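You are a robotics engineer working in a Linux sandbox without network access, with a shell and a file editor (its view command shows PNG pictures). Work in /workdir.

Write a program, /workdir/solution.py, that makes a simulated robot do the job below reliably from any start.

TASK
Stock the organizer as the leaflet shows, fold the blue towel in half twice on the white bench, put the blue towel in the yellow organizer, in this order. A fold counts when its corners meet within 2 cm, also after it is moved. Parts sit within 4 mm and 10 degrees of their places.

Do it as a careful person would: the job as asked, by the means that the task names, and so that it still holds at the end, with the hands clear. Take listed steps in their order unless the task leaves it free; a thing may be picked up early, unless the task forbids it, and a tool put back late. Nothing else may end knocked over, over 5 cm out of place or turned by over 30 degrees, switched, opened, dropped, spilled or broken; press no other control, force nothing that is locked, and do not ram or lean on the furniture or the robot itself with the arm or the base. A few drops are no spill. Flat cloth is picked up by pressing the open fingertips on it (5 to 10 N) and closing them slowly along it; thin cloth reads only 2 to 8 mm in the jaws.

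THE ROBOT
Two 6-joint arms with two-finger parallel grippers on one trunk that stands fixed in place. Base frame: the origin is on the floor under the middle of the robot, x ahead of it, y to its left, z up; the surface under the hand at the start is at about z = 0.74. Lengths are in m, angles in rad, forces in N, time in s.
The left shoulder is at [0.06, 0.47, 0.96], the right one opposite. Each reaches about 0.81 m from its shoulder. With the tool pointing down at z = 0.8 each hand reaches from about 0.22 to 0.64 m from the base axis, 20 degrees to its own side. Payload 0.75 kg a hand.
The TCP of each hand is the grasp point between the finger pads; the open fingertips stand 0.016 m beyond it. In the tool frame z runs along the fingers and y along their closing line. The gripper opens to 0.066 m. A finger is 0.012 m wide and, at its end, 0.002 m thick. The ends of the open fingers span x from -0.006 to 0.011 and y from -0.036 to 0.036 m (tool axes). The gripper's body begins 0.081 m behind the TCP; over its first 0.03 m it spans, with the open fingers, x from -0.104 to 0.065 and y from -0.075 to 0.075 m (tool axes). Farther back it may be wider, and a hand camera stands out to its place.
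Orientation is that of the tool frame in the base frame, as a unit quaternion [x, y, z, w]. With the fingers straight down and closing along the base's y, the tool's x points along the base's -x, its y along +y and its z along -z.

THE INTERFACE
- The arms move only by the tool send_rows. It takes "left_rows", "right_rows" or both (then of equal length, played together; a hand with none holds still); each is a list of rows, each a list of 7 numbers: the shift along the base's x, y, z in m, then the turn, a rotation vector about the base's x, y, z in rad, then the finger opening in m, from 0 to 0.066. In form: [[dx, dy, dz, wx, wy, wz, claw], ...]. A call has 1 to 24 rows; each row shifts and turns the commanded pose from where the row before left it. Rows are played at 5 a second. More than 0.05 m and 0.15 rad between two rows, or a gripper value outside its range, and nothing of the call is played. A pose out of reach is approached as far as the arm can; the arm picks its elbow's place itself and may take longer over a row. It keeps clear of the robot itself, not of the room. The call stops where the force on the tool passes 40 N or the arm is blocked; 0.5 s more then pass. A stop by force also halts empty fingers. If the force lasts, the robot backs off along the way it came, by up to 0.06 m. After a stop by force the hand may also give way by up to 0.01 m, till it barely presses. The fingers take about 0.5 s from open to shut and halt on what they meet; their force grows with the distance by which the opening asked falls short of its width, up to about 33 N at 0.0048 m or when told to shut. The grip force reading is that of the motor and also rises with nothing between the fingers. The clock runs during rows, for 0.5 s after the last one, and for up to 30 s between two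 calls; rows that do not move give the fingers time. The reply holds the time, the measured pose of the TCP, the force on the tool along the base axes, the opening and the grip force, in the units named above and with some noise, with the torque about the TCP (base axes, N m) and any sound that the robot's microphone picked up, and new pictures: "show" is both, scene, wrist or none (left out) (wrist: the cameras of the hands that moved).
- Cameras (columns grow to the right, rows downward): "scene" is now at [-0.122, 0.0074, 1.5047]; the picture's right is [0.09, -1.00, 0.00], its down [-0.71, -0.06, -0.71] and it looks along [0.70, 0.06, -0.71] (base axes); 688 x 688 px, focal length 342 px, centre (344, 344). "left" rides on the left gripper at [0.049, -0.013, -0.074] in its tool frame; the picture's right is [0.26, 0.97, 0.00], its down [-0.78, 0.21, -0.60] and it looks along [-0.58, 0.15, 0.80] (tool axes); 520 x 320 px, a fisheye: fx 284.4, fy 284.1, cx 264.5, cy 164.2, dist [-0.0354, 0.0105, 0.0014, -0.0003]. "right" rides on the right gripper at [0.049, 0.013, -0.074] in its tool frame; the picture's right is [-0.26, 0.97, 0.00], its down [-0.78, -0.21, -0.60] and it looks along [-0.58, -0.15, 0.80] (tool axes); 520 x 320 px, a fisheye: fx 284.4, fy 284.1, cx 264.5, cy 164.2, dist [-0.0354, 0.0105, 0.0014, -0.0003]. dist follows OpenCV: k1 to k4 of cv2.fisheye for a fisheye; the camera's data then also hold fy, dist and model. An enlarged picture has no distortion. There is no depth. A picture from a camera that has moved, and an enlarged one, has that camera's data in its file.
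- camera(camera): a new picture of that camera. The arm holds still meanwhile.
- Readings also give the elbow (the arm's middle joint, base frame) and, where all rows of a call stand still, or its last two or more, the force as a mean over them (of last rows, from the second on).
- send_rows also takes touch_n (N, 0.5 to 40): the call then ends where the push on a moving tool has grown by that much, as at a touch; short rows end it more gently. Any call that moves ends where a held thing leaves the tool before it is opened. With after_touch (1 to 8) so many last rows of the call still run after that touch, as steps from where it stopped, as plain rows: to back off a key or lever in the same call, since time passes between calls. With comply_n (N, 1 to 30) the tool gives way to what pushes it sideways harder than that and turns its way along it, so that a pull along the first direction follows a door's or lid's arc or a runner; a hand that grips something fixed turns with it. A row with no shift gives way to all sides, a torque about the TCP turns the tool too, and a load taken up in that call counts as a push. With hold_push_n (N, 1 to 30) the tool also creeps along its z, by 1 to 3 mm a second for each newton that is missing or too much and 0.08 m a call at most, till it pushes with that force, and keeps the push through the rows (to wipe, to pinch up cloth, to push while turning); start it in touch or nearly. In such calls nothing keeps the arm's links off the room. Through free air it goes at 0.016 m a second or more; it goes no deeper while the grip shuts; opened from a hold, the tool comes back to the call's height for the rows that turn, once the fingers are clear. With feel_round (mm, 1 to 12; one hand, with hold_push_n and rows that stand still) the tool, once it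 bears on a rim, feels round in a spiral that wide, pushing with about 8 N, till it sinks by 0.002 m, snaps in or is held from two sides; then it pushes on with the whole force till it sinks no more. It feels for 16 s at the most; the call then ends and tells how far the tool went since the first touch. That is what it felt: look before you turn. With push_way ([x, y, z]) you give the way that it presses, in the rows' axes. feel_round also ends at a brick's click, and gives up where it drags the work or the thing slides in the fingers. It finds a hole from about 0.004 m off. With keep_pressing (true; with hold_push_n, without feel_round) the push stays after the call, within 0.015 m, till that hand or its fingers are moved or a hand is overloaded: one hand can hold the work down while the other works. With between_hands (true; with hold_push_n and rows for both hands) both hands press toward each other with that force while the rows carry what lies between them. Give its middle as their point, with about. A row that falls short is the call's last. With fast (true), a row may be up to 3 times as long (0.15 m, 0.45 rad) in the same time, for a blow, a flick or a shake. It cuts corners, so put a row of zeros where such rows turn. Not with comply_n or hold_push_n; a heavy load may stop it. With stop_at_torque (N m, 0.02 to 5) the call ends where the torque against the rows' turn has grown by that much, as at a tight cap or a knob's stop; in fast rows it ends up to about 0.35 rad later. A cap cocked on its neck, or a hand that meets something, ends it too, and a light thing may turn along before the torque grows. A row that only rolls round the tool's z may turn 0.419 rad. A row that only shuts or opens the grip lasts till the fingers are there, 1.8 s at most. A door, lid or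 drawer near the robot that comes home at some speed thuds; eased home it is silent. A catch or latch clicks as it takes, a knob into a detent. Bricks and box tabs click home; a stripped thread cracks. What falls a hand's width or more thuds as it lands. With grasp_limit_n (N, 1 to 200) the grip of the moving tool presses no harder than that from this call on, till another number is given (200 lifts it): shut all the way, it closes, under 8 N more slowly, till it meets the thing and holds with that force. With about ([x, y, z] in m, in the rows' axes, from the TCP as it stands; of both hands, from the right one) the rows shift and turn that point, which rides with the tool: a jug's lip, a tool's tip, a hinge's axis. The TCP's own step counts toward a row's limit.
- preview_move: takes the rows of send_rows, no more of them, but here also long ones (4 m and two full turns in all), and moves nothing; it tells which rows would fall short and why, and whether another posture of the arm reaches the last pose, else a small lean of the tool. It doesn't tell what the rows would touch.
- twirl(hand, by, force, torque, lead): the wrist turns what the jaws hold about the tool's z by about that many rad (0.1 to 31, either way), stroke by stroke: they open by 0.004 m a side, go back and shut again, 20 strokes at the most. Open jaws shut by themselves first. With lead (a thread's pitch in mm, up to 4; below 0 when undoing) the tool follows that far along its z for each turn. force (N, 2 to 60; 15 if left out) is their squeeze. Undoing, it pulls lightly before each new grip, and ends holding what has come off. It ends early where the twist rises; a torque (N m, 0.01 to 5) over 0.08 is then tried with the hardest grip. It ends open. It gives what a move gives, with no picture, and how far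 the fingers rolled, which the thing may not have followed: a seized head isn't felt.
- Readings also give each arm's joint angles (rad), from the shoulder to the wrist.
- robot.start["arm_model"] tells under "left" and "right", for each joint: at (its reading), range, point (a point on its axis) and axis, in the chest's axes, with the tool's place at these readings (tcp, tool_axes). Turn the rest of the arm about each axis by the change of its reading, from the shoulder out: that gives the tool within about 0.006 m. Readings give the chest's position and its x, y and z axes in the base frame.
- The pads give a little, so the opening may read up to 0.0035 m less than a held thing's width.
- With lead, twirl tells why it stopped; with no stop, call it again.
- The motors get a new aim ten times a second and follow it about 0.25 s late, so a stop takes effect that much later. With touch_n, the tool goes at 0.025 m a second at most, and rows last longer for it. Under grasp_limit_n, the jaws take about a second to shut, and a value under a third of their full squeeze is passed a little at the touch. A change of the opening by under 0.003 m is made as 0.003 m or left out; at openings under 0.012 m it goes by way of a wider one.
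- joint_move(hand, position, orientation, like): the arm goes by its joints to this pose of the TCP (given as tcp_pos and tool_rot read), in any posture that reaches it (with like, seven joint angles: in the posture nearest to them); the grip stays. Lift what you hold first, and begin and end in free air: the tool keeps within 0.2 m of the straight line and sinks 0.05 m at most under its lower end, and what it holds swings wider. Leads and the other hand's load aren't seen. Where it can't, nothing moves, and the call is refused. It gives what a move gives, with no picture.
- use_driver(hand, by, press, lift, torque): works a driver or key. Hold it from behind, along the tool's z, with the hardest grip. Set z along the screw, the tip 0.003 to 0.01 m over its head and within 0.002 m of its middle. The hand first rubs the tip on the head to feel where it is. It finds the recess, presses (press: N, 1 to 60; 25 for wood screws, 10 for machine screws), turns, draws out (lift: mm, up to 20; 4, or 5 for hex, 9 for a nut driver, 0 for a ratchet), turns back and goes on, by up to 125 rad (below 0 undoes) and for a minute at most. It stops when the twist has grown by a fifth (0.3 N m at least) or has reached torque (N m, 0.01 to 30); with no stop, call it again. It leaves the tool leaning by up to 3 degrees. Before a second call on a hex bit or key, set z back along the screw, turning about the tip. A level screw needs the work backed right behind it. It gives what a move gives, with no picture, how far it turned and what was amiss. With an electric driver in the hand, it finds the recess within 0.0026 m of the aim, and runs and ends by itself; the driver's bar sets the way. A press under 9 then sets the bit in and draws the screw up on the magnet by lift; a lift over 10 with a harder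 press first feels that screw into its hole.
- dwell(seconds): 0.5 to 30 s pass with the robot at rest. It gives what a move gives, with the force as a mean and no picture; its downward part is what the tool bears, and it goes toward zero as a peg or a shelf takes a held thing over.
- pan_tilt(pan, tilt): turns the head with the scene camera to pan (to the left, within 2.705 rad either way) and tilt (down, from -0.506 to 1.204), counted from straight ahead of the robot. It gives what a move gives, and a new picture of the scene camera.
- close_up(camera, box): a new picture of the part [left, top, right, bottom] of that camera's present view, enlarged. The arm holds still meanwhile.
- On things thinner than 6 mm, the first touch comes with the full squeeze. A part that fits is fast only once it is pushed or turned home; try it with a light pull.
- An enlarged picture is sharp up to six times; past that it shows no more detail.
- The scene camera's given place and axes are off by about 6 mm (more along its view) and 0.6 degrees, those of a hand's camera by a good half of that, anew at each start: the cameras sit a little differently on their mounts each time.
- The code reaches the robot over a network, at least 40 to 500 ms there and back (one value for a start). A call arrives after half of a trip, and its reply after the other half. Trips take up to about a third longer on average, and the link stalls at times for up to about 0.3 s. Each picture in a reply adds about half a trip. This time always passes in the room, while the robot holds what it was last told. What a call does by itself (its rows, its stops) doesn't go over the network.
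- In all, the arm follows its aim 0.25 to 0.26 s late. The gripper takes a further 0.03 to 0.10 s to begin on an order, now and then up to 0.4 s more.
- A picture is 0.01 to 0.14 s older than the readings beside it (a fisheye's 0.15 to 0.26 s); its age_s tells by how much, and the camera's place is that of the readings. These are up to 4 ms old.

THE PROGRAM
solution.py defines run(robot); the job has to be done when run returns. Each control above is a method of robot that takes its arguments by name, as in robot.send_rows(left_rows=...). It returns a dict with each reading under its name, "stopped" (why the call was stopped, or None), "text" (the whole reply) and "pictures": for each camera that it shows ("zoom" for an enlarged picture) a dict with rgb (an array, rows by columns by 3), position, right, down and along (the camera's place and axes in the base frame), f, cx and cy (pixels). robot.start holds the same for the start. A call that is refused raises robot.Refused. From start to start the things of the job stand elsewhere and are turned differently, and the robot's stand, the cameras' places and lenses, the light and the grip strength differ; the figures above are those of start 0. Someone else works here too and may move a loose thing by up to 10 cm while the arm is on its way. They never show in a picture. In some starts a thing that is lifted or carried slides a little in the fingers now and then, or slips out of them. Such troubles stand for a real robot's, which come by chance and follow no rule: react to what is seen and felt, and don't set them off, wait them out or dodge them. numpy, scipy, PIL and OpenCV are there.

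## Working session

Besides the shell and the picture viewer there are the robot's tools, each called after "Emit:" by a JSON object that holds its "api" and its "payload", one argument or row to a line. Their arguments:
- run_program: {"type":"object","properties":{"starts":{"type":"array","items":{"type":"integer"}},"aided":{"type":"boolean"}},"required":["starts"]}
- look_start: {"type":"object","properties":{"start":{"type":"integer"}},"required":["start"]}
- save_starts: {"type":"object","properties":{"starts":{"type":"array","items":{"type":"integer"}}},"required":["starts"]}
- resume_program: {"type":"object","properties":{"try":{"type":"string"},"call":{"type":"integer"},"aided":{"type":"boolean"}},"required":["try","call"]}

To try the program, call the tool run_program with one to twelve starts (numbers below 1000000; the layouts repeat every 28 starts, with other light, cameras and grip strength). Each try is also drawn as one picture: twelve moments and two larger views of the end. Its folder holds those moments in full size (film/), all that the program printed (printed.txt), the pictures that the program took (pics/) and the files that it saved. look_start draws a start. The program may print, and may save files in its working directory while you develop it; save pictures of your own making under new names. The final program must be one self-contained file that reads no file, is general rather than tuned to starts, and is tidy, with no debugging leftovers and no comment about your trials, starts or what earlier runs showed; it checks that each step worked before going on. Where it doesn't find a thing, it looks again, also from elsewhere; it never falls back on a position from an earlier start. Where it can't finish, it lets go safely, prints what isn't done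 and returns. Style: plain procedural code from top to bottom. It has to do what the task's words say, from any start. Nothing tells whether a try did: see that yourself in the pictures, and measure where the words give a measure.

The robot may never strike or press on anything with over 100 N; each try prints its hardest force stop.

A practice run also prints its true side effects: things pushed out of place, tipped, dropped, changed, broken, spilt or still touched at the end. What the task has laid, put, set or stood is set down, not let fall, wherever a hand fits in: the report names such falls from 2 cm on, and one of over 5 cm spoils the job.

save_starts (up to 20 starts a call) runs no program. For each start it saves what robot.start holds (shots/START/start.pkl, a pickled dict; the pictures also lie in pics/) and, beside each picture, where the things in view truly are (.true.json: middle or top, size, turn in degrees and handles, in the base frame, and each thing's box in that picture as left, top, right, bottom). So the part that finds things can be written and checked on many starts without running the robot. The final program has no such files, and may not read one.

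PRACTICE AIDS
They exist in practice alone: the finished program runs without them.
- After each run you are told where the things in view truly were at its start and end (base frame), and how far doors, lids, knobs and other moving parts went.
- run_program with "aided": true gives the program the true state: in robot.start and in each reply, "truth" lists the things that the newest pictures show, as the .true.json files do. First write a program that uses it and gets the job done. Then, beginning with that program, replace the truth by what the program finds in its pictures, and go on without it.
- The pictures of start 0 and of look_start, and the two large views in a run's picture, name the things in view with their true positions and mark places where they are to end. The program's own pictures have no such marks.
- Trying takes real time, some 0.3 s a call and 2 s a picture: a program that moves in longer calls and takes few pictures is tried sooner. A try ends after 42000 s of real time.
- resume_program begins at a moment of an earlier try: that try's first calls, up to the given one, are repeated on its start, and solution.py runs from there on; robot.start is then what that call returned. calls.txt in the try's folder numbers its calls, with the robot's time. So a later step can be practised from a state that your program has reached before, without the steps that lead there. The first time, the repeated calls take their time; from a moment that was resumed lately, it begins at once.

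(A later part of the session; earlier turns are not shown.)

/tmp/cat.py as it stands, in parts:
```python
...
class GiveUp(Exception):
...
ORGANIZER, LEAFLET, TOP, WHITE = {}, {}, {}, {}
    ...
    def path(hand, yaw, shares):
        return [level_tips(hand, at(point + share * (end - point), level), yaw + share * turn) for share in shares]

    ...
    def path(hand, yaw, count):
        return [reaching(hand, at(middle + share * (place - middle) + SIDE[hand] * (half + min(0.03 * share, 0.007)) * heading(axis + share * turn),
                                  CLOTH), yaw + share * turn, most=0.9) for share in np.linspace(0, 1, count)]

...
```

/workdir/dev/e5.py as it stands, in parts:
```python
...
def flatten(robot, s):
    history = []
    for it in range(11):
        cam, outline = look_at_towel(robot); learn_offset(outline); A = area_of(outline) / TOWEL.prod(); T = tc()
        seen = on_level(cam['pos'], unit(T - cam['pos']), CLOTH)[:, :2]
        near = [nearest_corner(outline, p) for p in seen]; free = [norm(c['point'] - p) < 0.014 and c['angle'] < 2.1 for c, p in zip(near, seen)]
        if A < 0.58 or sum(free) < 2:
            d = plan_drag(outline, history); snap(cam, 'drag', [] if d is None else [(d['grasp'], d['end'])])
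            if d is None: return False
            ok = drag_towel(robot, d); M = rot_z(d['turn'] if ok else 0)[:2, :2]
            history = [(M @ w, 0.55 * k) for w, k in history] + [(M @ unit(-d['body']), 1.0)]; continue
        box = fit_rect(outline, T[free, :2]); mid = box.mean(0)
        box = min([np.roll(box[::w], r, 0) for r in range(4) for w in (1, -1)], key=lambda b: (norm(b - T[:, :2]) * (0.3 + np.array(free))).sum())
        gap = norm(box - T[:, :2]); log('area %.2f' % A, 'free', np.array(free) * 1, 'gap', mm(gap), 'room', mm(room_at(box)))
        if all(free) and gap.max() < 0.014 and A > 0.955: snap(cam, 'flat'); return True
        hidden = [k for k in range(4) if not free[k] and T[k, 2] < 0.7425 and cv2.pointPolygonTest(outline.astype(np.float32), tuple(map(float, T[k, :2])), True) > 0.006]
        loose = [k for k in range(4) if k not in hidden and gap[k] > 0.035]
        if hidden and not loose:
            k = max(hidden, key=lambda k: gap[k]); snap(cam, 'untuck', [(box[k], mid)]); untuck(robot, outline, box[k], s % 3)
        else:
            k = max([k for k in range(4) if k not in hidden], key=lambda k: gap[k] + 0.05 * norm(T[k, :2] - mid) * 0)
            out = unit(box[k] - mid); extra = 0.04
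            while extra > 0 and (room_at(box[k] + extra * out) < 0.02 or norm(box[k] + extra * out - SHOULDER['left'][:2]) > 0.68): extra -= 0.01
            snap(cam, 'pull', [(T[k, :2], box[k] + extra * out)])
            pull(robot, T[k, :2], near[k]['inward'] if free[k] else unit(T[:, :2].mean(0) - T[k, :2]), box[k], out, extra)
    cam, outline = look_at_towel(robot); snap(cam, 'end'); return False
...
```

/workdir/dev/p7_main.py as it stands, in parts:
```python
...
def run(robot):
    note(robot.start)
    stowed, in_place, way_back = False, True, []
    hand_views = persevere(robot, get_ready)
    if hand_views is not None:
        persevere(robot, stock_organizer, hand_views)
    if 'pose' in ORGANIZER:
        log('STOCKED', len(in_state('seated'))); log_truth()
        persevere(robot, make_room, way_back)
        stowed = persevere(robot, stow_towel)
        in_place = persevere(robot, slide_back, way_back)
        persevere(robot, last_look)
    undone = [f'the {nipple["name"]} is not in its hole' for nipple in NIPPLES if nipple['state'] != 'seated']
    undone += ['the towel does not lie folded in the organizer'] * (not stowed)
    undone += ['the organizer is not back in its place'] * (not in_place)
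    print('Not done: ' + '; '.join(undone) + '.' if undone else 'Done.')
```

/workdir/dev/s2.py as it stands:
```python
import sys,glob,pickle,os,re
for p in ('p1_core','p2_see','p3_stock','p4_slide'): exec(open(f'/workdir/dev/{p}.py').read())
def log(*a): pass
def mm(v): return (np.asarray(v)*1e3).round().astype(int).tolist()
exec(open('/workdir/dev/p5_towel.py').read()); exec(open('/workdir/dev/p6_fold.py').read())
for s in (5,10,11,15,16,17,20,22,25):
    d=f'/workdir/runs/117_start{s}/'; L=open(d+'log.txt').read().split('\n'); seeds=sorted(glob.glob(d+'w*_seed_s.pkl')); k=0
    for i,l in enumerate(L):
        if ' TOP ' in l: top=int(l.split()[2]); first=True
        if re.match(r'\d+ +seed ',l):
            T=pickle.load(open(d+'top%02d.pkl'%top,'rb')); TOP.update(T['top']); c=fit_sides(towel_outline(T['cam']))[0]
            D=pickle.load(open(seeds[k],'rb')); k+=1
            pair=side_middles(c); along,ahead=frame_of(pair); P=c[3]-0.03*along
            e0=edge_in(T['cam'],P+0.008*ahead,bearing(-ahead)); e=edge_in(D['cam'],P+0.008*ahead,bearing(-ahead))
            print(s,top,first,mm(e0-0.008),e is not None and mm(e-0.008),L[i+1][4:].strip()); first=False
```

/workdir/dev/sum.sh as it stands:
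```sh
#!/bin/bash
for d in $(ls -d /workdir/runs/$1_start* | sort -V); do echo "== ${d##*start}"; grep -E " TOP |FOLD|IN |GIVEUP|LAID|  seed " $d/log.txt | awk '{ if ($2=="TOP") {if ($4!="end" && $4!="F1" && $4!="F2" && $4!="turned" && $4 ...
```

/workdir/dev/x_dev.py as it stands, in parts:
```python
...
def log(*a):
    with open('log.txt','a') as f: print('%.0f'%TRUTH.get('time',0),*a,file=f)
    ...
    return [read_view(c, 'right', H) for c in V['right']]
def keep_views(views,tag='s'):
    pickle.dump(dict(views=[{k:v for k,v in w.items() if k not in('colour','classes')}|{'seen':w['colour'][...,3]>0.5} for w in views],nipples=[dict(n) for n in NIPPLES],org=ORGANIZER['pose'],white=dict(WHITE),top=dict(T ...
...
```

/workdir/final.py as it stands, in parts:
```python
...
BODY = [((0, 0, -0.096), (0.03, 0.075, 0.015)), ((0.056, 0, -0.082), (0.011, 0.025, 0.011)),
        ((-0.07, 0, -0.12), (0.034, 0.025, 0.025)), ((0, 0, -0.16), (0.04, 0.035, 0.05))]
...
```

```bash
cd /workdir; cat > dev/strip.py <<'EOF'
"""Writes /workdir/final.py: the p-files without the dev statements."""
import ast, glob, re, builtins, sys
src = ''.join(open(f).read() for f in sorted(glob.glob('/workdir/dev/p[0-8]_*.py')))
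lines = [l for l in src.split('\n') if not l.rstrip().endswith('#dev')]
DEV = ('log', 'snap', 'peek', 'dump', 'keep', 'keep_views', 'log_truth', 'learn_offset', 'wide', 'tell')
tree = ast.parse('\n'.join(lines)); drop = set()
isdev = lambda s: isinstance(s, ast.Expr) and isinstance(s.value, ast.Call) and getattr(s.value.func, 'id', '') in DEV
for node in ast.walk(tree):
    for field in ('body', 'orelse', 'finalbody'):
        body = getattr(node, field, None)
        if not isinstance(body, list): continue
        if body and all(isdev(s) for s in body): print('EMPTY BODY at', lines[body[0].lineno - 1])
        for s in body:
            if isdev(s):
                span = set(range(s.lineno, s.end_lineno + 1))
                if any(not isdev(o) and o.lineno in span for o in body) or getattr(node, 'lineno', 0) in span: print('MIXED', lines[s.lineno - 1])
                drop |= span
out = '\n'.join(l for k, l in enumerate(lines, 1) if k not in drop).rstrip() + '\n'
out = re.sub(r'\n{4,}', '\n\n\n', out)
open('/workdir/final.py', 'w').write(out)
tree = ast.parse(out)
top = set()
for s in tree.body:
    if isinstance(s, (ast.FunctionDef, ast.ClassDef)):
        if s.name in top: print('TWICE', s.name)
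        top.add(s.name)
    elif isinstance(s, (ast.Import, ast.ImportFrom)): top |= {(a.asname or a.name).split('.')[0] for a in s.names}
    elif isinstance(s, ast.Assign): top |= {n.id for t in s.targets for n in ast.walk(t) if isinstance(n, ast.Name)}
used = {n.id for n in ast.walk(tree) if isinstance(n, ast.Name) and isinstance(n.ctx, ast.Load)}
print('unused:', sorted(top - used - {'run'}))
for f in tree.body:
    if isinstance(f, ast.FunctionDef):
        stored = {n.id for n in ast.walk(f) if isinstance(n, ast.Name) and not isinstance(n.ctx, ast.Load)}
        args = {a.arg for n in ast.walk(f) if isinstance(n, ast.arguments) for a in n.args + n.kwonlyargs + [x for x in (n.vararg, n.kwarg) if x]}
        inner = {n.name for n in ast.walk(f) if isinstance(n, (ast.FunctionDef, ast.ExceptHandler)) and n.name}
        loads = {n.id for n in ast.walk(f) if isinstance(n, ast.Name) and isinstance(n.ctx, ast.Load)}
        bad = loads - stored - args - inner - top - set(dir(builtins))
        if bad: print('UNDEFINED in', f.name, bad)
        idle = (stored | args) - loads - {'_'}
        if idle: print('idle in', f.name, idle)
print(out.count('\n'), 'lines;', sum(len(l) > 140 for l in out.split('\n')), 'over 140')
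EOF
python3 dev/strip.py; cp dev/strip.py dev/s2.py.strip; cat dev/x_par.py | head -5; bash dev/sum.sh 119
```

```text
MIXED     log('FOUND', ORGANIZER, LEAFLET); log_truth(); experiment(robot)
MIXED     log('FOUND', ORGANIZER, LEAFLET); log_truth(); experiment(robot)
MIXED                 log('SEARCH'); search_nipples(robot, hand_views); log_truth()
MIXED                 log('SEARCH'); search_nipples(robot, hand_views); log_truth()
unused: ['search_nipples']
2729 lines; 14 over 140

VAR = ['']; PAR = dict(in1=(0.016, 0.016), in2=(0.02, 0.02), near1=(0.001, 0.001), near2=(0.001, -0.004), push1=12, push2=15, pr=19, in3=0.016, taut=(0.01, 0.003))
def pop():
    Q = json.load(open('/workdir/dev/queue.json'))
    if 'mock' not in os.getcwd(): json.dump(Q[1:], open('/workdir/dev/queue.json', 'w'))
== 0
0:drag0.00@27 1:pair0.41@58 2:fold@124 L1-/[7] [F1 True] seed[-2] 5:hang0.00@219 8:fold@334 L1-/[6] [F1 True] seed[-16] L2-/7 [F2 8 True] 12:staged@476 [IN True True 7] 14:hang0.00@506 21:hang0.00@704 22:hang0.00@722 23:hang0.00@726 [GIVEUP time limit ] 
== 1
0:drag0.00@25 1:drag0.18@57 2:pair0.67@90 3:fold@150 L1-/[9] [F1 True] seed[-13] L2-/21 [F2 20 False] 7:hang0.00@272 10:pair0.95@395 11:fold@461 L1-/[14] [F1 True] seed[-17] L2-/127 [F2 127 False] 15:hang0.00@582 18:hang0.14@691 21:pair0.27@811 22:fold@881 [GIVEUP time limit ] 
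== 3
0:drag0.00@25 1:drag0.13@56 2:drag0.00@89 3:pair0.34@113 4:fold@164 L1-/[8] [F1 True] seed[-14] L2-/51 [F2 48 False] 9:hang0.00@284 12:drag0.09@412 13:pair0.75@442 14:pair0.63@500 15:fold@560 L1-/[66] [F1 False] 17:pair0.96@598 18:pair0.91@649 19:fold@714 L1-/[46] [F1 False] 21:pair0.98@751 22:pair0.58@798 23:fold@859 L1-/[43] [F1 False] 25:pair0.20@899 [GIVEUP time limit ] 
== 4
0:drag0.00@25 1:drag0.18@61 2:drag0.00@95 3:pair0.29@125 4:pair0.72@192 5:hang0.39@255 7:pair0.33@324 8:fold@379 L1-/[7] [F1 True] seed[-13] L2-/157 [F2 162 False] 12:hang0.00@500 15:pair0.34@618 16:fold@676 L1-/[5] [F1 True] seed[-14] L2-/19 [F2 20 False] 20:hang0.00@799 [GIVEUP time limit ] 
== 6
0:drag0.00@28 1:pair0.23@59 2:drag0.07@124 3:drag0.00@157 4:hang0.00@192 7:fold@311 8:fold@343 9:pull0.00@380 10:drag0.00@396 11:fold@421 L1-/[9] [F1 False] 13:pair0.21@463 14:drag0.00@525 15:drag0.00@572 16:hang0.00@600 18:drag0.00@687 19:pull0.00@716 20:drag0.00@731 21:pair0.26@762 23:pair0.46@873 [GIVEUP time limit ] 
== 7
0:drag0.00@49 1:pair0.30@77 2:fold@139 L1-/[17] [F1 False] 4:pair0.49@178 5:fold@228 L1-/[44] [F1 False] 7:pair0.85@268 8:fold@338 L1-/[20] [F1 False] 10:pair0.62@375 11:fold@441 L1-/[29] [F1 False] 13:pair0.50@482 14:drag0.12@536 15:pair0.35@570 16:fold@623 L1-/[12] [F1 True] seed[-18] 19:hang0.00@724 21:drag0.20@792 22:drag0.00@823 23:hang0.06@854 [GIVEUP time limit ] 
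== 8
0:drag0.00@40 1:pair0.34@82 2:drag0.21@154 3:drag0.10@186 4:pair0.17@215 5:pair0.65@272 6:pair0.40@332 7:fold@389 L1-/[13] [F1 True] seed[-22] L2-/173 [F2 173 False] 11:hang0.00@500 14:pair0.40@615 15:drag0.00@680 16:pull0.11@716 17:pair0.63@732 18:pair0.26@786 19:fold@836 L1-/[15] [F1 True] [GIVEUP time limit ] 
== 9
0:drag0.00@30 1:pair0.34@68 2:fold@136 L1-/[7] [F1 True] seed[-15] L2-/24 [F2 23 False] 6:hang0.00@257 8:hang0.15@330 11:pull0.00@445 12:fold@460 L1-/[16] [F1 True] seed[-19] 15:pair0.41@581 16:hang0.18@601 19:pair0.45@683 20:fold@754 L1-/[13] [F1 True] seed[-11] L2-/13 [F2 14 True] 24:staged@893 [IN True True 13] 
== 13
0:drag0.00@70 1:pair0.29@103 2:fold@162 L1-/[8] [F1 True] seed[-2] 5:hang0.00@263 8:pull0.11@385 9:pair0.62@401 10:fold@452 L1-/[6] [F1 True] seed[-17] L2-/13 [F2 13 True] 14:staged@600 [IN True True 14] 16:hang0.00@633 19:fold@773 L1-/[5] [F1 True] seed[-17] L2-/170 [F2 170 False] 23:hang0.00@892 [GIVEUP time limit ] 
== 21
0:drag0.00@76 1:pair0.23@109 2:drag0.06@178 3:drag0.00@204 4:pair0.41@233 5:hang0.37@292 8:drag0.27@408 9:hang0.06@428 12:pull0.00@538 13:fold@552 L1-/[14] [F1 False] 15:pair0.55@590 16:hang0.17@641 19:fold@762 L1-/[14] [F1 True] seed[-14] L2-/39 [F2 41 False] 23:hang0.00@875 [GIVEUP time limit ] 
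== 23
0:drag0.07@26 1:drag0.18@60 2:drag0.00@91 3:pair0.36@118 4:fold@166 L1-/[6] [F1 True] seed[-14] L2-/23 [F2 23 False] 8:hang0.00@275 11:pair0.37@374 12:fold@425 L1-/[8] [F1 True] seed[-16] L2-/23 [F2 23 False] 16:hang0.00@531 18:hang0.19@586 21:drag0.21@664 22:drag0.00@687 23:pair0.21@715 24:pair0.31@774 25:pair0.40@833 26:fold@890 [GIVEUP time limit ] 
== 24
0:drag0.15@27 1:pair0.37@58 2:fold@120 L1-/[13] [F1 True] seed[-15] L2-/31 [F2 33 False] 6:hang0.00@235 9:fold@356 L1-/[32] [F1 True] seed[-14] L2-/108 [F2 108 False] 13:hang0.00@473 18:pair0.28@636 19:pair0.35@705 20:fold@764 L1-/[25] [F1 True] seed[-18] L2-/43 [F2 44 False] 24:hang0.00@878 [GIVEUP time limit ] 
```

```bash
cd /workdir; sed -n 252,314p sol_121.py; cat dev/p4_slide.py
```

```text
# ---------------------------------------------------------------- moving

def note(reply):
    for hand, arm in ARM.items():
        if hand + '_tcp_pos' in reply:
            arm['read'] = np.array(reply[hand + '_tcp_pos']), Rotation.from_quat(reply[hand + '_tool_rot']).as_matrix()
            arm['width'] = reply[hand + '_grip_width']
            arm['force'] = np.array(reply[hand + '_wrist_force'])
    return reply


def send(robot, commands, grips, **options):
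    """Plays each hand's list of command poses, the first of which is where its command stands."""
    rows = {hand: [] for hand in commands}
    for k in range(1, len(next(iter(commands.values())))):
        steps = {hand: np.r_[poses[k][0] - poses[k - 1][0], turn_between(poses[k - 1][1], poses[k][1])]
                 for hand, poses in commands.items()}
        parts = int(max(max(norm(s[:3]) / 0.049, norm(s[3:]) / 0.147) for s in steps.values())) + 1
        for hand, step in steps.items():
            rows[hand] += [[*map(float, step / parts), float(grips[hand][k - 1])]] * parts
    count = len(next(iter(rows.values())))
    for first in range(0, count, 24):
        asked = {hand + '_rows': rows[hand][first:first + 24] for hand in rows}
        asked.update({name: value for name, value in options.items() if name != 'show' or first + 24 >= count})
        reply = note(robot.send_rows(**asked))
        for hand in rows:
            ARM[hand]['grip'] = asked[hand + '_rows'][-1][6]
        if reply['stopped']:
            break
    return reply


def follow(robot, paths, grip=None, **options):
    """Moves each hand through its true poses, with the command leading the joints by their friction."""
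    count = max(map(len, paths.values()))
    commands, grips = {}, {}
    for hand, path in paths.items():
        arm = ARM[hand]
        q = inverse(hand, *arm['read'])
        commands[hand] = [forward(hand, q + lead(q, arm['slack']))]
        for pose in path + path[-1:] * (count - len(path)):
            before, q = q, read_joints(hand, pose)
            arm['slack'] = np.clip(arm['slack'] + (q - before) / 0.0015, -1, 1)
            commands[hand].append(forward(hand, q + lead(q, arm['slack'])))
        grips[hand] = np.broadcast_to(arm['grip'] if grip is None else grip, count)
    return send(robot, commands, grips, **options)


def move(robot, hand, position, axes, step=0.035, **options):
    return follow(robot, {hand: line(hand, tcp(hand), (np.array(position, float), axes), step)}, **options)


def hold_still(robot, hand, grips, **options):
    """Rows that move only the fingers."""
    still = [ARM[hand]['read']] * (len(grips) + 1)
    return send(robot, {hand: still}, {hand: grips}, **options)


def parked(hand):
    """A pose in which the arm hides nothing of the bench from the scene camera."""
    return np.array([0.22, 0.72 * SIDE[hand], 1.02]), tool(0.7 * SIDE[hand])




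# ---------------------------------------------------------------- making room on the bench

ASIDE = {'left': (np.array([0.3, 0.6, 0.93]), tool(0.3)), 'right': (np.array([0.27, -0.47, 0.97]), tool(0.3))}
EASY_REACH = 0.56            # a more stretched arm reads its own friction as a high force
SPIN = 0.028                 # pushed this far (m) beside its centre of mass, the organizer turns by 1 rad per m


def cross(a, b):
    return a[..., 0] * b[..., 1] - a[..., 1] * b[..., 0]


def low_tip(axes):
    """The lowest point of the fingertips, in the tool's axes."""
    return np.stack(np.broadcast_arrays(0.002 + 0.006 * np.clip(-axes[..., 2, 0] / 0.1, -1, 1), 0, TIP), -1)


def strain(hand, positions, axes):
    return np.maximum(norm(positions - HAND * axes[..., 2] - SHOULDER[hand]) - EASY_REACH, 0)


def stand_aside(robot):
    """Takes the empty hands out of the scene camera's view of the bench's middle."""
    for _ in range(2):
        paths = {}
        for hand in ARM:
            position, axes = tcp(hand)
            if norm(position - ASIDE[hand][0]) > 0.04 and 'tip' not in ARM[hand]:
                clear = position + max(0.92 - position[2], 0) * (UP - 0.5 * axes[:, 2] * [1, 1, 0]), axes
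                paths[hand] = line(hand, (position, axes), clear, 0.048) + line(hand, clear, ASIDE[hand], 0.048)
        if paths:
            follow(robot, paths)


def organizer_weight():
    """The organizer's centre of mass, in its own axes."""
    seated = in_state('seated')
    masses = np.array([0.5] + [140 * nipple['radius'] * nipple['length'] for nipple in seated])
    return masses @ ([(-0.035, 0)] + [nipple['place'] for nipple in seated]) / masses.sum()


def possible_pushes():
    """Pushes with the open fingertips on each side of the organizer. Yields their poses and the organizer's along them."""
    weight, gone = organizer_weight(), np.arange(0, 0.42, 0.003)
    for side in np.arange(4) * np.pi / 2:
        normal, across = heading(side), heading(side + np.pi / 2)
        half = HALF_ORGANIZER @ np.abs(across) - 0.042
        for place in np.r_[np.linspace(-half, half, 9), weight @ across + np.array([-0.012, 0, 0.012])]:
            yaws = ORGANIZER['pose'][2] + gone * (weight @ across - place) / SPIN
            centres = on_organizer(weight, 0)[:2] + 0.003 * (np.cumsum(heading(yaws + side), 1).T - heading(yaws[0] + side))
            poses = np.column_stack([centres - rot_z(yaws)[:, :2, :2] @ weight, yaws])
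            touches = on_organizer(place * across - HALF_ORGANIZER * normal, BENCH + 0.006, poses)
            steps = np.unique(np.searchsorted(np.cumsum(norm(np.diff(touches, axis=0))), np.arange(0, 0.4, 0.014))[:-1])
            for lean in (0.5, 0.8):
                axes = tool(yaws[steps] + side, lean)
                yield touches[steps] - np.einsum('nij,nj->ni', axes, low_tip(axes)), axes, poses[steps]


def best_push(cost):
    """The hand and the path of the push that lowers a cost of the organizer's pose the most, or None."""
    corners, heights = organizer_corners(), widened(height_map(), 0.004)
    room = min(leaflet_gap(corners).min() - 0.005, 0.015), min(bench_margin(corners).min() - 0.003, -0.03)
    best = (cost(ORGANIZER['pose'][None])[0] - 0.012, None)
    for positions, axes, poses in possible_pushes():
        corners, start = organizer_corners(poses), positions[0] - 0.022 * unit(axes[0, :, 2] * [1, 1, 0])
        doubt = 0.025 * np.abs(poses[:, 2] - poses[0, 2])
        free = (leaflet_gap(corners).min(1) > room[0] + doubt) & (bench_margin(corners).min(1) > room[1] + doubt)
        crowded = max(sunk(heights, gripper_points(OPEN), start, axes[0]), 0)
        for hand in ARM:
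            fine = np.cumprod(free & reaches(hand, positions, axes) & reaches(hand, start, axes[0])) > 0
            costs = cost(poses) + doubt + 0.3 * (strain(hand, positions, axes) + crowded) + 10 * ~fine
            if costs.min() < best[0] and leaflet_gap(start - 0.15 * axes[0, :, 2]) > 0.06:
                best = (costs.min(), (hand, [(start, axes[0])] + list(zip(positions, axes))[:np.argmin(costs) + 1], poses[np.argmin(costs)]))
    return best[1]


def find_organizer_again(robot, near):
    stand_aside(robot)
    for half in (0.3, 0.45):
        pose = find_organizer(scene_look(robot, near, half))
        if pose is not None:
            return place_organizer(pose)
    raise GiveUp('the organizer is not to be seen')


def slide_organizer(robot, cost, tries, left_behind):
    """Pushes the organizer till the cost of its pose is low, adding the poses that it is pushed from to a list."""
    for _ in range(tries):
        push = best_push(cost) if cost(ORGANIZER['pose'][None])[0] > 0.03 else None
        if push is None:
            break
        hand, path, expected = push
        if travel(robot, hand, path[0], height_map(), grip=OPEN):
            left_behind.append(ORGANIZER['pose'])
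            follow(robot, {hand: path[1:]})
            log('  pushed', hand, mm(tcp(hand)[0] - path[0][0]), mm(tcp(hand)[0] - path[-1][0]), ARM[hand]['force'])
            position, axes = tcp(hand)
            move(robot, hand, position - 0.025 * axes[:, 2], axes)
        before = ORGANIZER['pose']  #dev
        find_organizer_again(robot, (ORGANIZER['pose'][:2] + expected[:2]) / 2)
        log('  slid', mm(ORGANIZER['pose'] - before), 'of', mm(expected - before), 'now', ORGANIZER['pose'], 'left', mm(organizer_corners()[:, 1].max()))


def make_room(robot, way_back):
    """Slides the organizer to the right, so that both hands reach the free part of the bench, and notes the way back."""
    def cost(poses):
        in_the_way = np.maximum(organizer_corners(poses)[..., 1].max(1) + 0.09, 0)
        too_far = np.maximum(poses[:, 0] + TRAY[0] * np.cos(poses[:, 2]) - 0.57, 0)
        return in_the_way * (1 + np.abs(wrap(4 * poses[:, 2])) / 3) + 0.5 * too_far

    look_over_bench(robot)
    slide_organizer(robot, cost, 5, way_back)


def slide_back(robot, way_back):
    """Slides the organizer back through the poses that it was pushed from. Tells whether it ends near the first."""
    def cost(poses):
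        return norm(poses[:, :2] - way_back[-1][:2]) + 0.12 * np.abs(wrap(poses[:, 2] - way_back[-1][2]))

    while way_back:
        slide_organizer(robot, cost, 1 if way_back[1:] else 4, [])
        if not way_back[1:]:
            return cost(ORGANIZER['pose'][None])[0] < 0.05
        way_back.pop()
    return True
```

```bash
cd /workdir; python3 - <<'EOF'
import glob,os,re,collections
runs=collections.defaultdict(list)
for d in glob.glob('runs/*_start*'): runs[d.split('/')[1].split('_')[0]].append(d)
for r in sorted(runs)[-45:]:
    out=[]
    for d in runs[r]:
        if not os.path.exists(d+'/log.txt'): continue
        T=[(float(l.split()[0]),int(l.split()[2])) for l in open(d+'/log.txt') if ' TOP ' in l[:12]]
        T=[(t,os.path.getmtime(d+'/top%02d.png'%k)) for t,k in T if os.path.exists(d+'/top%02d.png'%k)]
        if len(T)>2 and T[-1][0]-T[0][0]>60: out.append('%.1f'%((T[-1][1]-T[0][1])/(T[-1][0]-T[0][0])))
    print(r,len(runs[r]),' '.join(out))
EOF
head -30 runs/119_start0/calls.txt | cut -c1-200; wc -l runs/119_start0/calls.txt
```

```text
077 1 
078 1 
079 1 2.5
080 12 3.2 3.0 2.9 2.8 2.7 3.0 2.8 2.8 3.2 3.0 2.6 2.7
081 12 3.5 3.2 3.3 3.2 2.9 3.0 2.9 3.1 2.8 3.1 3.1 3.0
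082 12 3.0 2.9 2.8 2.8 2.8 3.0 2.9 2.6 2.6 2.8 2.8 3.0
083 1 
084 12 2.6 2.6 2.8 2.6 2.8 2.9 2.7 2.3 2.9 2.8 2.9 2.7
085 12 2.3 2.3 2.5 2.6 2.2 2.4 2.6 2.5 2.5 2.3 2.3 2.4
086 1 
087 1 
088 1 
089 1 
090 1 
091 1 
092 1 
093 1 
094 1 
095 1 
096 1 
097 1 
098 1 
099 1 2.8
100 1 
101 1 
102 1 
103 1 
104 1 
105 1 
106 1 
107 1 
108 12 2.1 1.6 2.0 1.9 2.2 2.0 2.2 1.7 2.2 2.1 1.9 2.1
109 1 2.1
110 1 
111 1 
112 1 
113 1 
114 1 
115 4 
116 12 
117 12 1.8 1.8 1.7 2.0 1.7 1.8 1.9 1.9 1.8 2.0 1.9 1.7
118 12 2.2 2.4 2.4 2.2 2.3 2.1 2.1 2.3 2.0 2.6 2.4 2.2
119 12 2.0 2.0 2.1 1.9 2.1 2.1 2.1 2.3 2.0 2.0 2.1 2.1
120 12 
121 12 
1 3.5 s send_rows
2 4.8 s pan_tilt
3 5.9 s send_rows
4 7.0 s send_rows
5 7.8 s close_up
6 8.2 s close_up
7 8.7 s close_up
8 16.6 s send_rows
9 21.7 s send_rows
10 22.7 s send_rows
11 27.4 s send_rows
12 27.6 s close_up
13 28.9 s close_up
14 36.8 s send_rows
15 38.1 s send_rows
16 39.5 s send_rows
17 43.5 s send_rows
18 44.6 s send_rows
19 47.6 s send_rows
20 48.6 s send_rows
21 50.2 s send_rows
22 51.4 s send_rows
23 52.5 s send_rows
24 54.1 s send_rows
25 58.5 s send_rows
26 58.8 s close_up
27 59.3 s close_up
28 63.9 s send_rows
29 65.2 s send_rows
30 66.8 s send_rows
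484 runs/119_start0/calls.txt
```

```bash
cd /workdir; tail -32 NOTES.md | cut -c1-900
```

```text
(no output)
```

```bash
cd /workdir; sed -n 1128,1204p sol_121.py; sed -n 1417,1466p sol_121.py; sed -n 618,730p sol_121.py
```

```text
# ---------------------------------------------------------------- keeping track of the things

def place_organizer(pose):
    ORGANIZER['pose'] = pose
    for nipple in NIPPLES:
        if nipple['state'] == 'seated':
            nipple['middle'] = seat_of(nipple)


def in_state(state):
    return [nipple for nipple in NIPPLES if nipple['state'] == state]


def look_over_bench(robot):
    """Parks the arms and finds the organizer, the leaflet and the towel with the scene camera. Returns its views."""
    for hand in ARM:
        park(robot, hand)
    for middle, half in (((0.55, 0.03), 0.31), ((0.5, 0.0), 0.45), ((0.5, -0.1), 0.26)):
        views = [scene_look(robot, middle, half), scene_look(robot, (0.66, -0.36), 0.26), scene_look(robot, (0.38, -0.42), 0.26)]
        pose = find_organizer(views[0])
        if pose is not None and find_leaflet(views[:2]):
            break
    else:
        raise GiveUp('the organizer or the leaflet is not to be seen')
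    if not in_state('seated') or organizer_gap(organizer_corners(pose)).max() > 0.015:
        place_organizer(pose)
    TOP['towel'] = is_blue(sample(views[0], MAP + 0.02 * UP)) & (bench_margin(MAP) > 0.03)
    return views


def bore_shows(view, nipple):
    """How much of a seated nipple's dark bore shows at the height of its top."""
    tops = level_grid(nipple['middle'], 0.0045, 0.001, FLOOR + nipple['length']).reshape(-1, 1, 3)
    bore, rim = (sample(view, tops + np.array(ring(0, radius, range(0, 360, 30)))[:, ::-1], view['classes'])[..., 2].mean(1)
                 for radius in (0.6 * nipple['bore'], nipple['radius'] - 0.001))
    return (bore - rim * (nipple['kind'] == 'brass')).max()


def check_nipples(robot, views):
    """Counts the nipples as lost that don't show where they are thought to be. Returns a view of the organizer."""
    block = read_view(scene_zoom(robot, on_organizer([-0.09, 0], BLOCK + 0.03), 0.18), 'scene')
    keep_views([block], 'b')
    for nipple in in_state('seated'):
        log('   check', nipple['name'], '%.2f' % bore_shows(block, nipple))
        if bore_shows(block, nipple) < 0.55:
            nipple['state'] = 'lost'
    for nipple in in_state('loose'):
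        others = [other for other in NIPPLES if other is not nipple]
        score = fit_resting([without(bench_only(view), others) for view in views], nipple, row_of(nipple))[1]
        log('   check', nipple['name'], '%.2f' % score)
        if score < 0.15:
            nipple['state'] = 'lost'
    return block


def search_nipples(robot, hand_views):
    """Looks for the lost nipples, on the bare bench first, from the head and then from the hands."""
    views = look_over_bench(robot)
    views = [bench_only(view) for view in views + [check_nipples(robot, views)] + hand_views]
    known = [np.vstack([at(corner, z) for corner in organizer_corners() for z in (BENCH, WALL + 0.004)])]
    if TOP['towel'].any():
        known.append(np.vstack([MAP[TOP['towel']] + [0, y, z] for y, z in ((0.012, 0), (-0.012, 0), (0, 0.03))]))
    for hand, poses in ((None, []), ('right', [pair[1] for pair in SURVEY[::2]]), ('left', [pair[0] for pair in SURVEY[6:]])):
        if in_state('lost'):
            for pose in poses:
                travel(robot, hand, (np.add(pose[:3], [-0.02, 0, 0.02]), tool(*pose[3:])), height_map(), grip=OPEN)
                views.append(bench_only(hand_look(robot, hand)))
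            if hand:
                park(robot, hand)
            keep_views(views)
            find_nipples([blanked(view, known) for view in views], ['standing', 'lying'])
            find_nipples(views, ['standing', 'lying'])
    for nipple in in_state('loose'):
        if norm(nipple['middle'] - seat_of(nipple)) < 0.007 and nipple['axis'][2] > 0.7:
            nipple.update(state='seated', middle=seat_of(nipple))


def move_nipple(robot, nipple, plan, hand_views):
    hand, origin = plan['hand'], nipple['middle']
    log('MOVE', nipple['name'], hand, 'cost %.1f' % plan['cost'], GRIPS[plan['grip']], plan['then'], plan.get('spot', ''))
    park(robot, 'left' if hand == 'right' else 'right')
    hand_views.clear()
    held = take(robot, nipple, plan, hand_views)
    if held is None:
        return
    if plan['then'] == 'lying':
        lay(robot, hand, nipple, held, plan['put'])
    elif plan['then'] == 'standing':
        stand(robot, hand, nipple, held, plan['put'][1], plan['spot'])
    else:
        held = seat(robot, hand, nipple, held, plan['put'][1])
        if held is not None:
            log('BACK')
            nipple['failed'].append(plan['grip'])
            stand(robot, hand, nipple, held, plan['pick'][1], origin)
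            look_over_bench(robot)


def stock_organizer(robot, hand_views):
    """Puts the nipples into their holes. Those that aren't found or can't be gripped are tried again after the others."""
    views = look_over_bench(robot)
    find_nipples(views + hand_views, ['standing'])
    log('FOUND', ORGANIZER, LEAFLET); log_truth(); experiment(robot)
    for _ in range(4):
        missing = 0
        for _ in range(50):
            if len(in_state('lost')) > missing:
                log('SEARCH'); search_nipples(robot, hand_views); log_truth()
                missing = len(in_state('lost'))
            if not in_state('loose'):
                break
            nipple, plan = next_move()
            nipple['moves'] += 1
            if plan is not None and nipple['moves'] <= 10:
                move_nipple(robot, nipple, plan, hand_views)
                continue
            log('NOPLAN', nipple['name'])
            if nipple['moves'] > 10 or not rake(robot, nipple):
                nipple['not_at'].append(nipple['middle'][:2])
            nipple['state'] = 'lost'
        check_nipples(robot, look_over_bench(robot))
        if len(in_state('seated')) == len(NIPPLES):
            return
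        for nipple in NIPPLES:
            nipple.update(not_at=[], moves=0)


# ---------------------------------------------------------------- finding the bench, the organizer and the leaflet

def find_bench(views):
    """Finds the near, left and right edges of the bench's top, each as a point and the way inward from it."""
    grid = level_grid((0.55, 0.1), 0.9, 0.004)[115:-170]
    pale = np.max([sample(view, grid, view['classes'])[..., 0] for view in views], axis=0) > 0.5
    _, labels, stats, _ = cv2.connectedComponentsWithStats(cv2.morphologyEx(pale.astype(np.uint8), cv2.MORPH_OPEN, np.ones((5, 5))))
    points = grid[np.isin(labels, 1 + np.flatnonzero(stats[1:, 4] > 2000)), :2]
    yaw = min(np.radians(np.arange(-10, 10.1, 0.25)),
              key=lambda yaw: np.mean(points @ heading(yaw)) - np.percentile(points @ heading(yaw), 0.3))
    TOP['inward'] = np.array([heading(yaw), heading(yaw + np.pi / 2), heading(yaw - np.pi / 2)])
    TOP['edges'] = np.percentile(points @ TOP['inward'].T, 0.1, axis=0)


def bench_margin(points):
    return (points[..., :2] @ TOP['inward'].T - TOP['edges']).min(-1)


def organizer_pattern(local):
    holes = np.min([norm(local - nipple['place']) - nipple['hole'] for nipple in NIPPLES], axis=0)
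    outside = (np.abs(local) - HALF_ORGANIZER).max(-1)
    return np.select([holes < 0, outside < 0, outside < 0.024], [-3.0, 1.0, -1.5], 0.0).astype(np.float32)


def organizer_likeness(view, points):
    classes, colour = sample(view, points, view['classes']), sample(view, points, view['colour'])
    return classes[..., 1] * (2 * ramp(colour[..., 0], 0.75, 0.95) - 1) - classes[..., 0]


def fit_holes(view, pose, turn):
    """Lays the holes' rims on their edges in a picture. Returns the organizer's pose and the rims' contrast."""
    ways = heading(np.linspace(0, 2 * np.pi, 24, endpoint=False)).T
    rims = np.vstack([nipple['place'] + nipple['hole'] * ways for nipple in NIPPLES])
    outward = on_organizer(0.0008 * np.tile(ways, (len(NIPPLES), 1)), 0, (0, 0, pose[2]))

    def poses(rows):
        yaw = pose[2] + rows[:, 2]
        return np.column_stack([pose[:2] + rows[:, :2] + 0.1 * (heading(yaw).T - heading(pose[2])), yaw])

    def score(rows):
        change, seen = edge_strength(view, on_organizer(rims, BLOCK, poses(rows)), outward)
        return (np.clip(change[..., 0], -0.2, 0.7) * seen).sum(1) / max(seen[0].sum(), 24)

    best, contrast = max((climb(score, [x, y, 0], [0.0015, 0.0015, turn], 5) for x in (-0.002, 0.002) for y in (-0.002, 0.002)),
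                         key=lambda fit: fit[1])
    return poses(best[None])[0], contrast


def fit_block(views, nipple):
    """Measures the holes' rims from close by. Returns the mouth of the nipple's hole and the organizer's pose, or None."""
    pose, contrast = fit_holes(views[0], ORGANIZER['pose'], 0)
    if contrast < 0.05 or norm(pose - ORGANIZER['pose']) > 0.015:
        return None
    ways = heading(np.linspace(0, 2 * np.pi, 32, endpoint=False)).T
    mouth, empty = on_organizer(nipple['place'], BLOCK, pose), [other for other in NIPPLES if other['state'] != 'seated']
    rims = on_organizer(np.vstack([other['place'] + other['hole'] * ways for other in empty] * len(views)), BLOCK, pose) - mouth
    outward = on_organizer(np.tile(ways, (len(empty) * len(views), 1)), 0, (0, 0, pose[2]))
    eyes = np.repeat([view['pos'] for view in views], len(rims) // len(views), axis=0)
    usual, across = np.array([0.003, 0.003, 0.002, 0.008, 0.008, 0.01]), np.arange(-0.003, 0.00301, 0.0001)

    def placed(x):
        return mouth + x[:3] + rims @ rot(x[3:]).T

    x = np.zeros(6)
    for _ in range(3):
        strips = np.split(placed(x)[:, None] + across[:, None] * outward[:, None], len(views))
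        colour = np.vstack([sample(view, strip, view['colour']) for view, strip in zip(views, strips)])
        rise = colour[:, 8:, 0] - colour[:, :-8, 0]
        clear = (colour[..., 3].min(1) > 0.99) & (rise.max(1) > 0.05)
        if clear.sum() < (40 if len(views) == 1 else 20):
            return None
        weights = np.maximum(rise - 0.6 * rise.max(1, keepdims=True), 1e-9)
        edges = placed(x) + (weights @ across[4:-4] / weights.sum(1))[:, None] * outward
        normals = unit(np.cross(np.cross(UP, outward), edges - eyes))
        fit = least_squares(lambda x: np.r_[((placed(x) - edges) * normals).sum(1)[clear] / 0.0002, x / usual], x,
                            loss='soft_l1', x_scale=usual)
        x = fit.x
    if np.median(np.abs(fit.fun)) > 1.5:
        return None
    yaw = pose[2] + x[5]
    return mouth + x[:3], np.r_[on_organizer(-nipple['place'], 0, np.r_[mouth[:2] + x[:2], yaw])[:2], yaw]


def find_organizer(view):
    grid = level_grid((0.5, -0.08), 0.56, 0.004, BLOCK)[25:-25]
    likeness, best = organizer_likeness(view, grid), (0, None)
    patch = level_grid((0.002, 0.002), 0.236, 0.004)[..., :2]
    for yaw in np.radians(np.arange(-180, 180, 3)):
        pattern = organizer_pattern(patch @ rot_z(yaw)[:2, :2])
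        _, score, _, (column, row) = cv2.minMaxLoc(cv2.matchTemplate(likeness, pattern, cv2.TM_CCORR))
        if score / np.abs(pattern).sum() > best[0]:
            best = score / np.abs(pattern).sum(), np.r_[grid[row, column, :2] - patch[0, 0], yaw]
    if best[0] < 0.3:
        return None
    pose, contrast = fit_holes(view, best[1], 0.012)
    return pose if contrast > 0.15 else best[1]


def find_leaflet(views):
    """Finds the shadow under the leaflet's lower edge."""
    best = (0,)
    for yaw in np.radians(np.arange(-24, 24.1, 0.5)):
        grid = (level_grid((0, 0), 0.45, 0.002)[110:-110] - BENCH * UP) @ rot_z(yaw).T + [0.72, -0.08, BENCH]
        light = np.max([sample(view, grid, view['colour'])[..., 2] for view in views], axis=0)
        step = np.clip(light[2:] - light[:-2], -0.15, 0.15) * (light[2:] > 0.6) * (light[:-2] > 0.3)
        along = cv2.blur(step, (210, 1), borderType=cv2.BORDER_CONSTANT)
        _, score, _, (column, row) = cv2.minMaxLoc(along - 0.25 * np.maximum(grid[1:-1, :, 0] - 0.7, 0))
        best = max(best, (score, *grid[row, column, :2], yaw))
    if best[0] > 0.05:
        LEAFLET['pose'] = np.array(best[1:])
    return best[0] > 0.05
```

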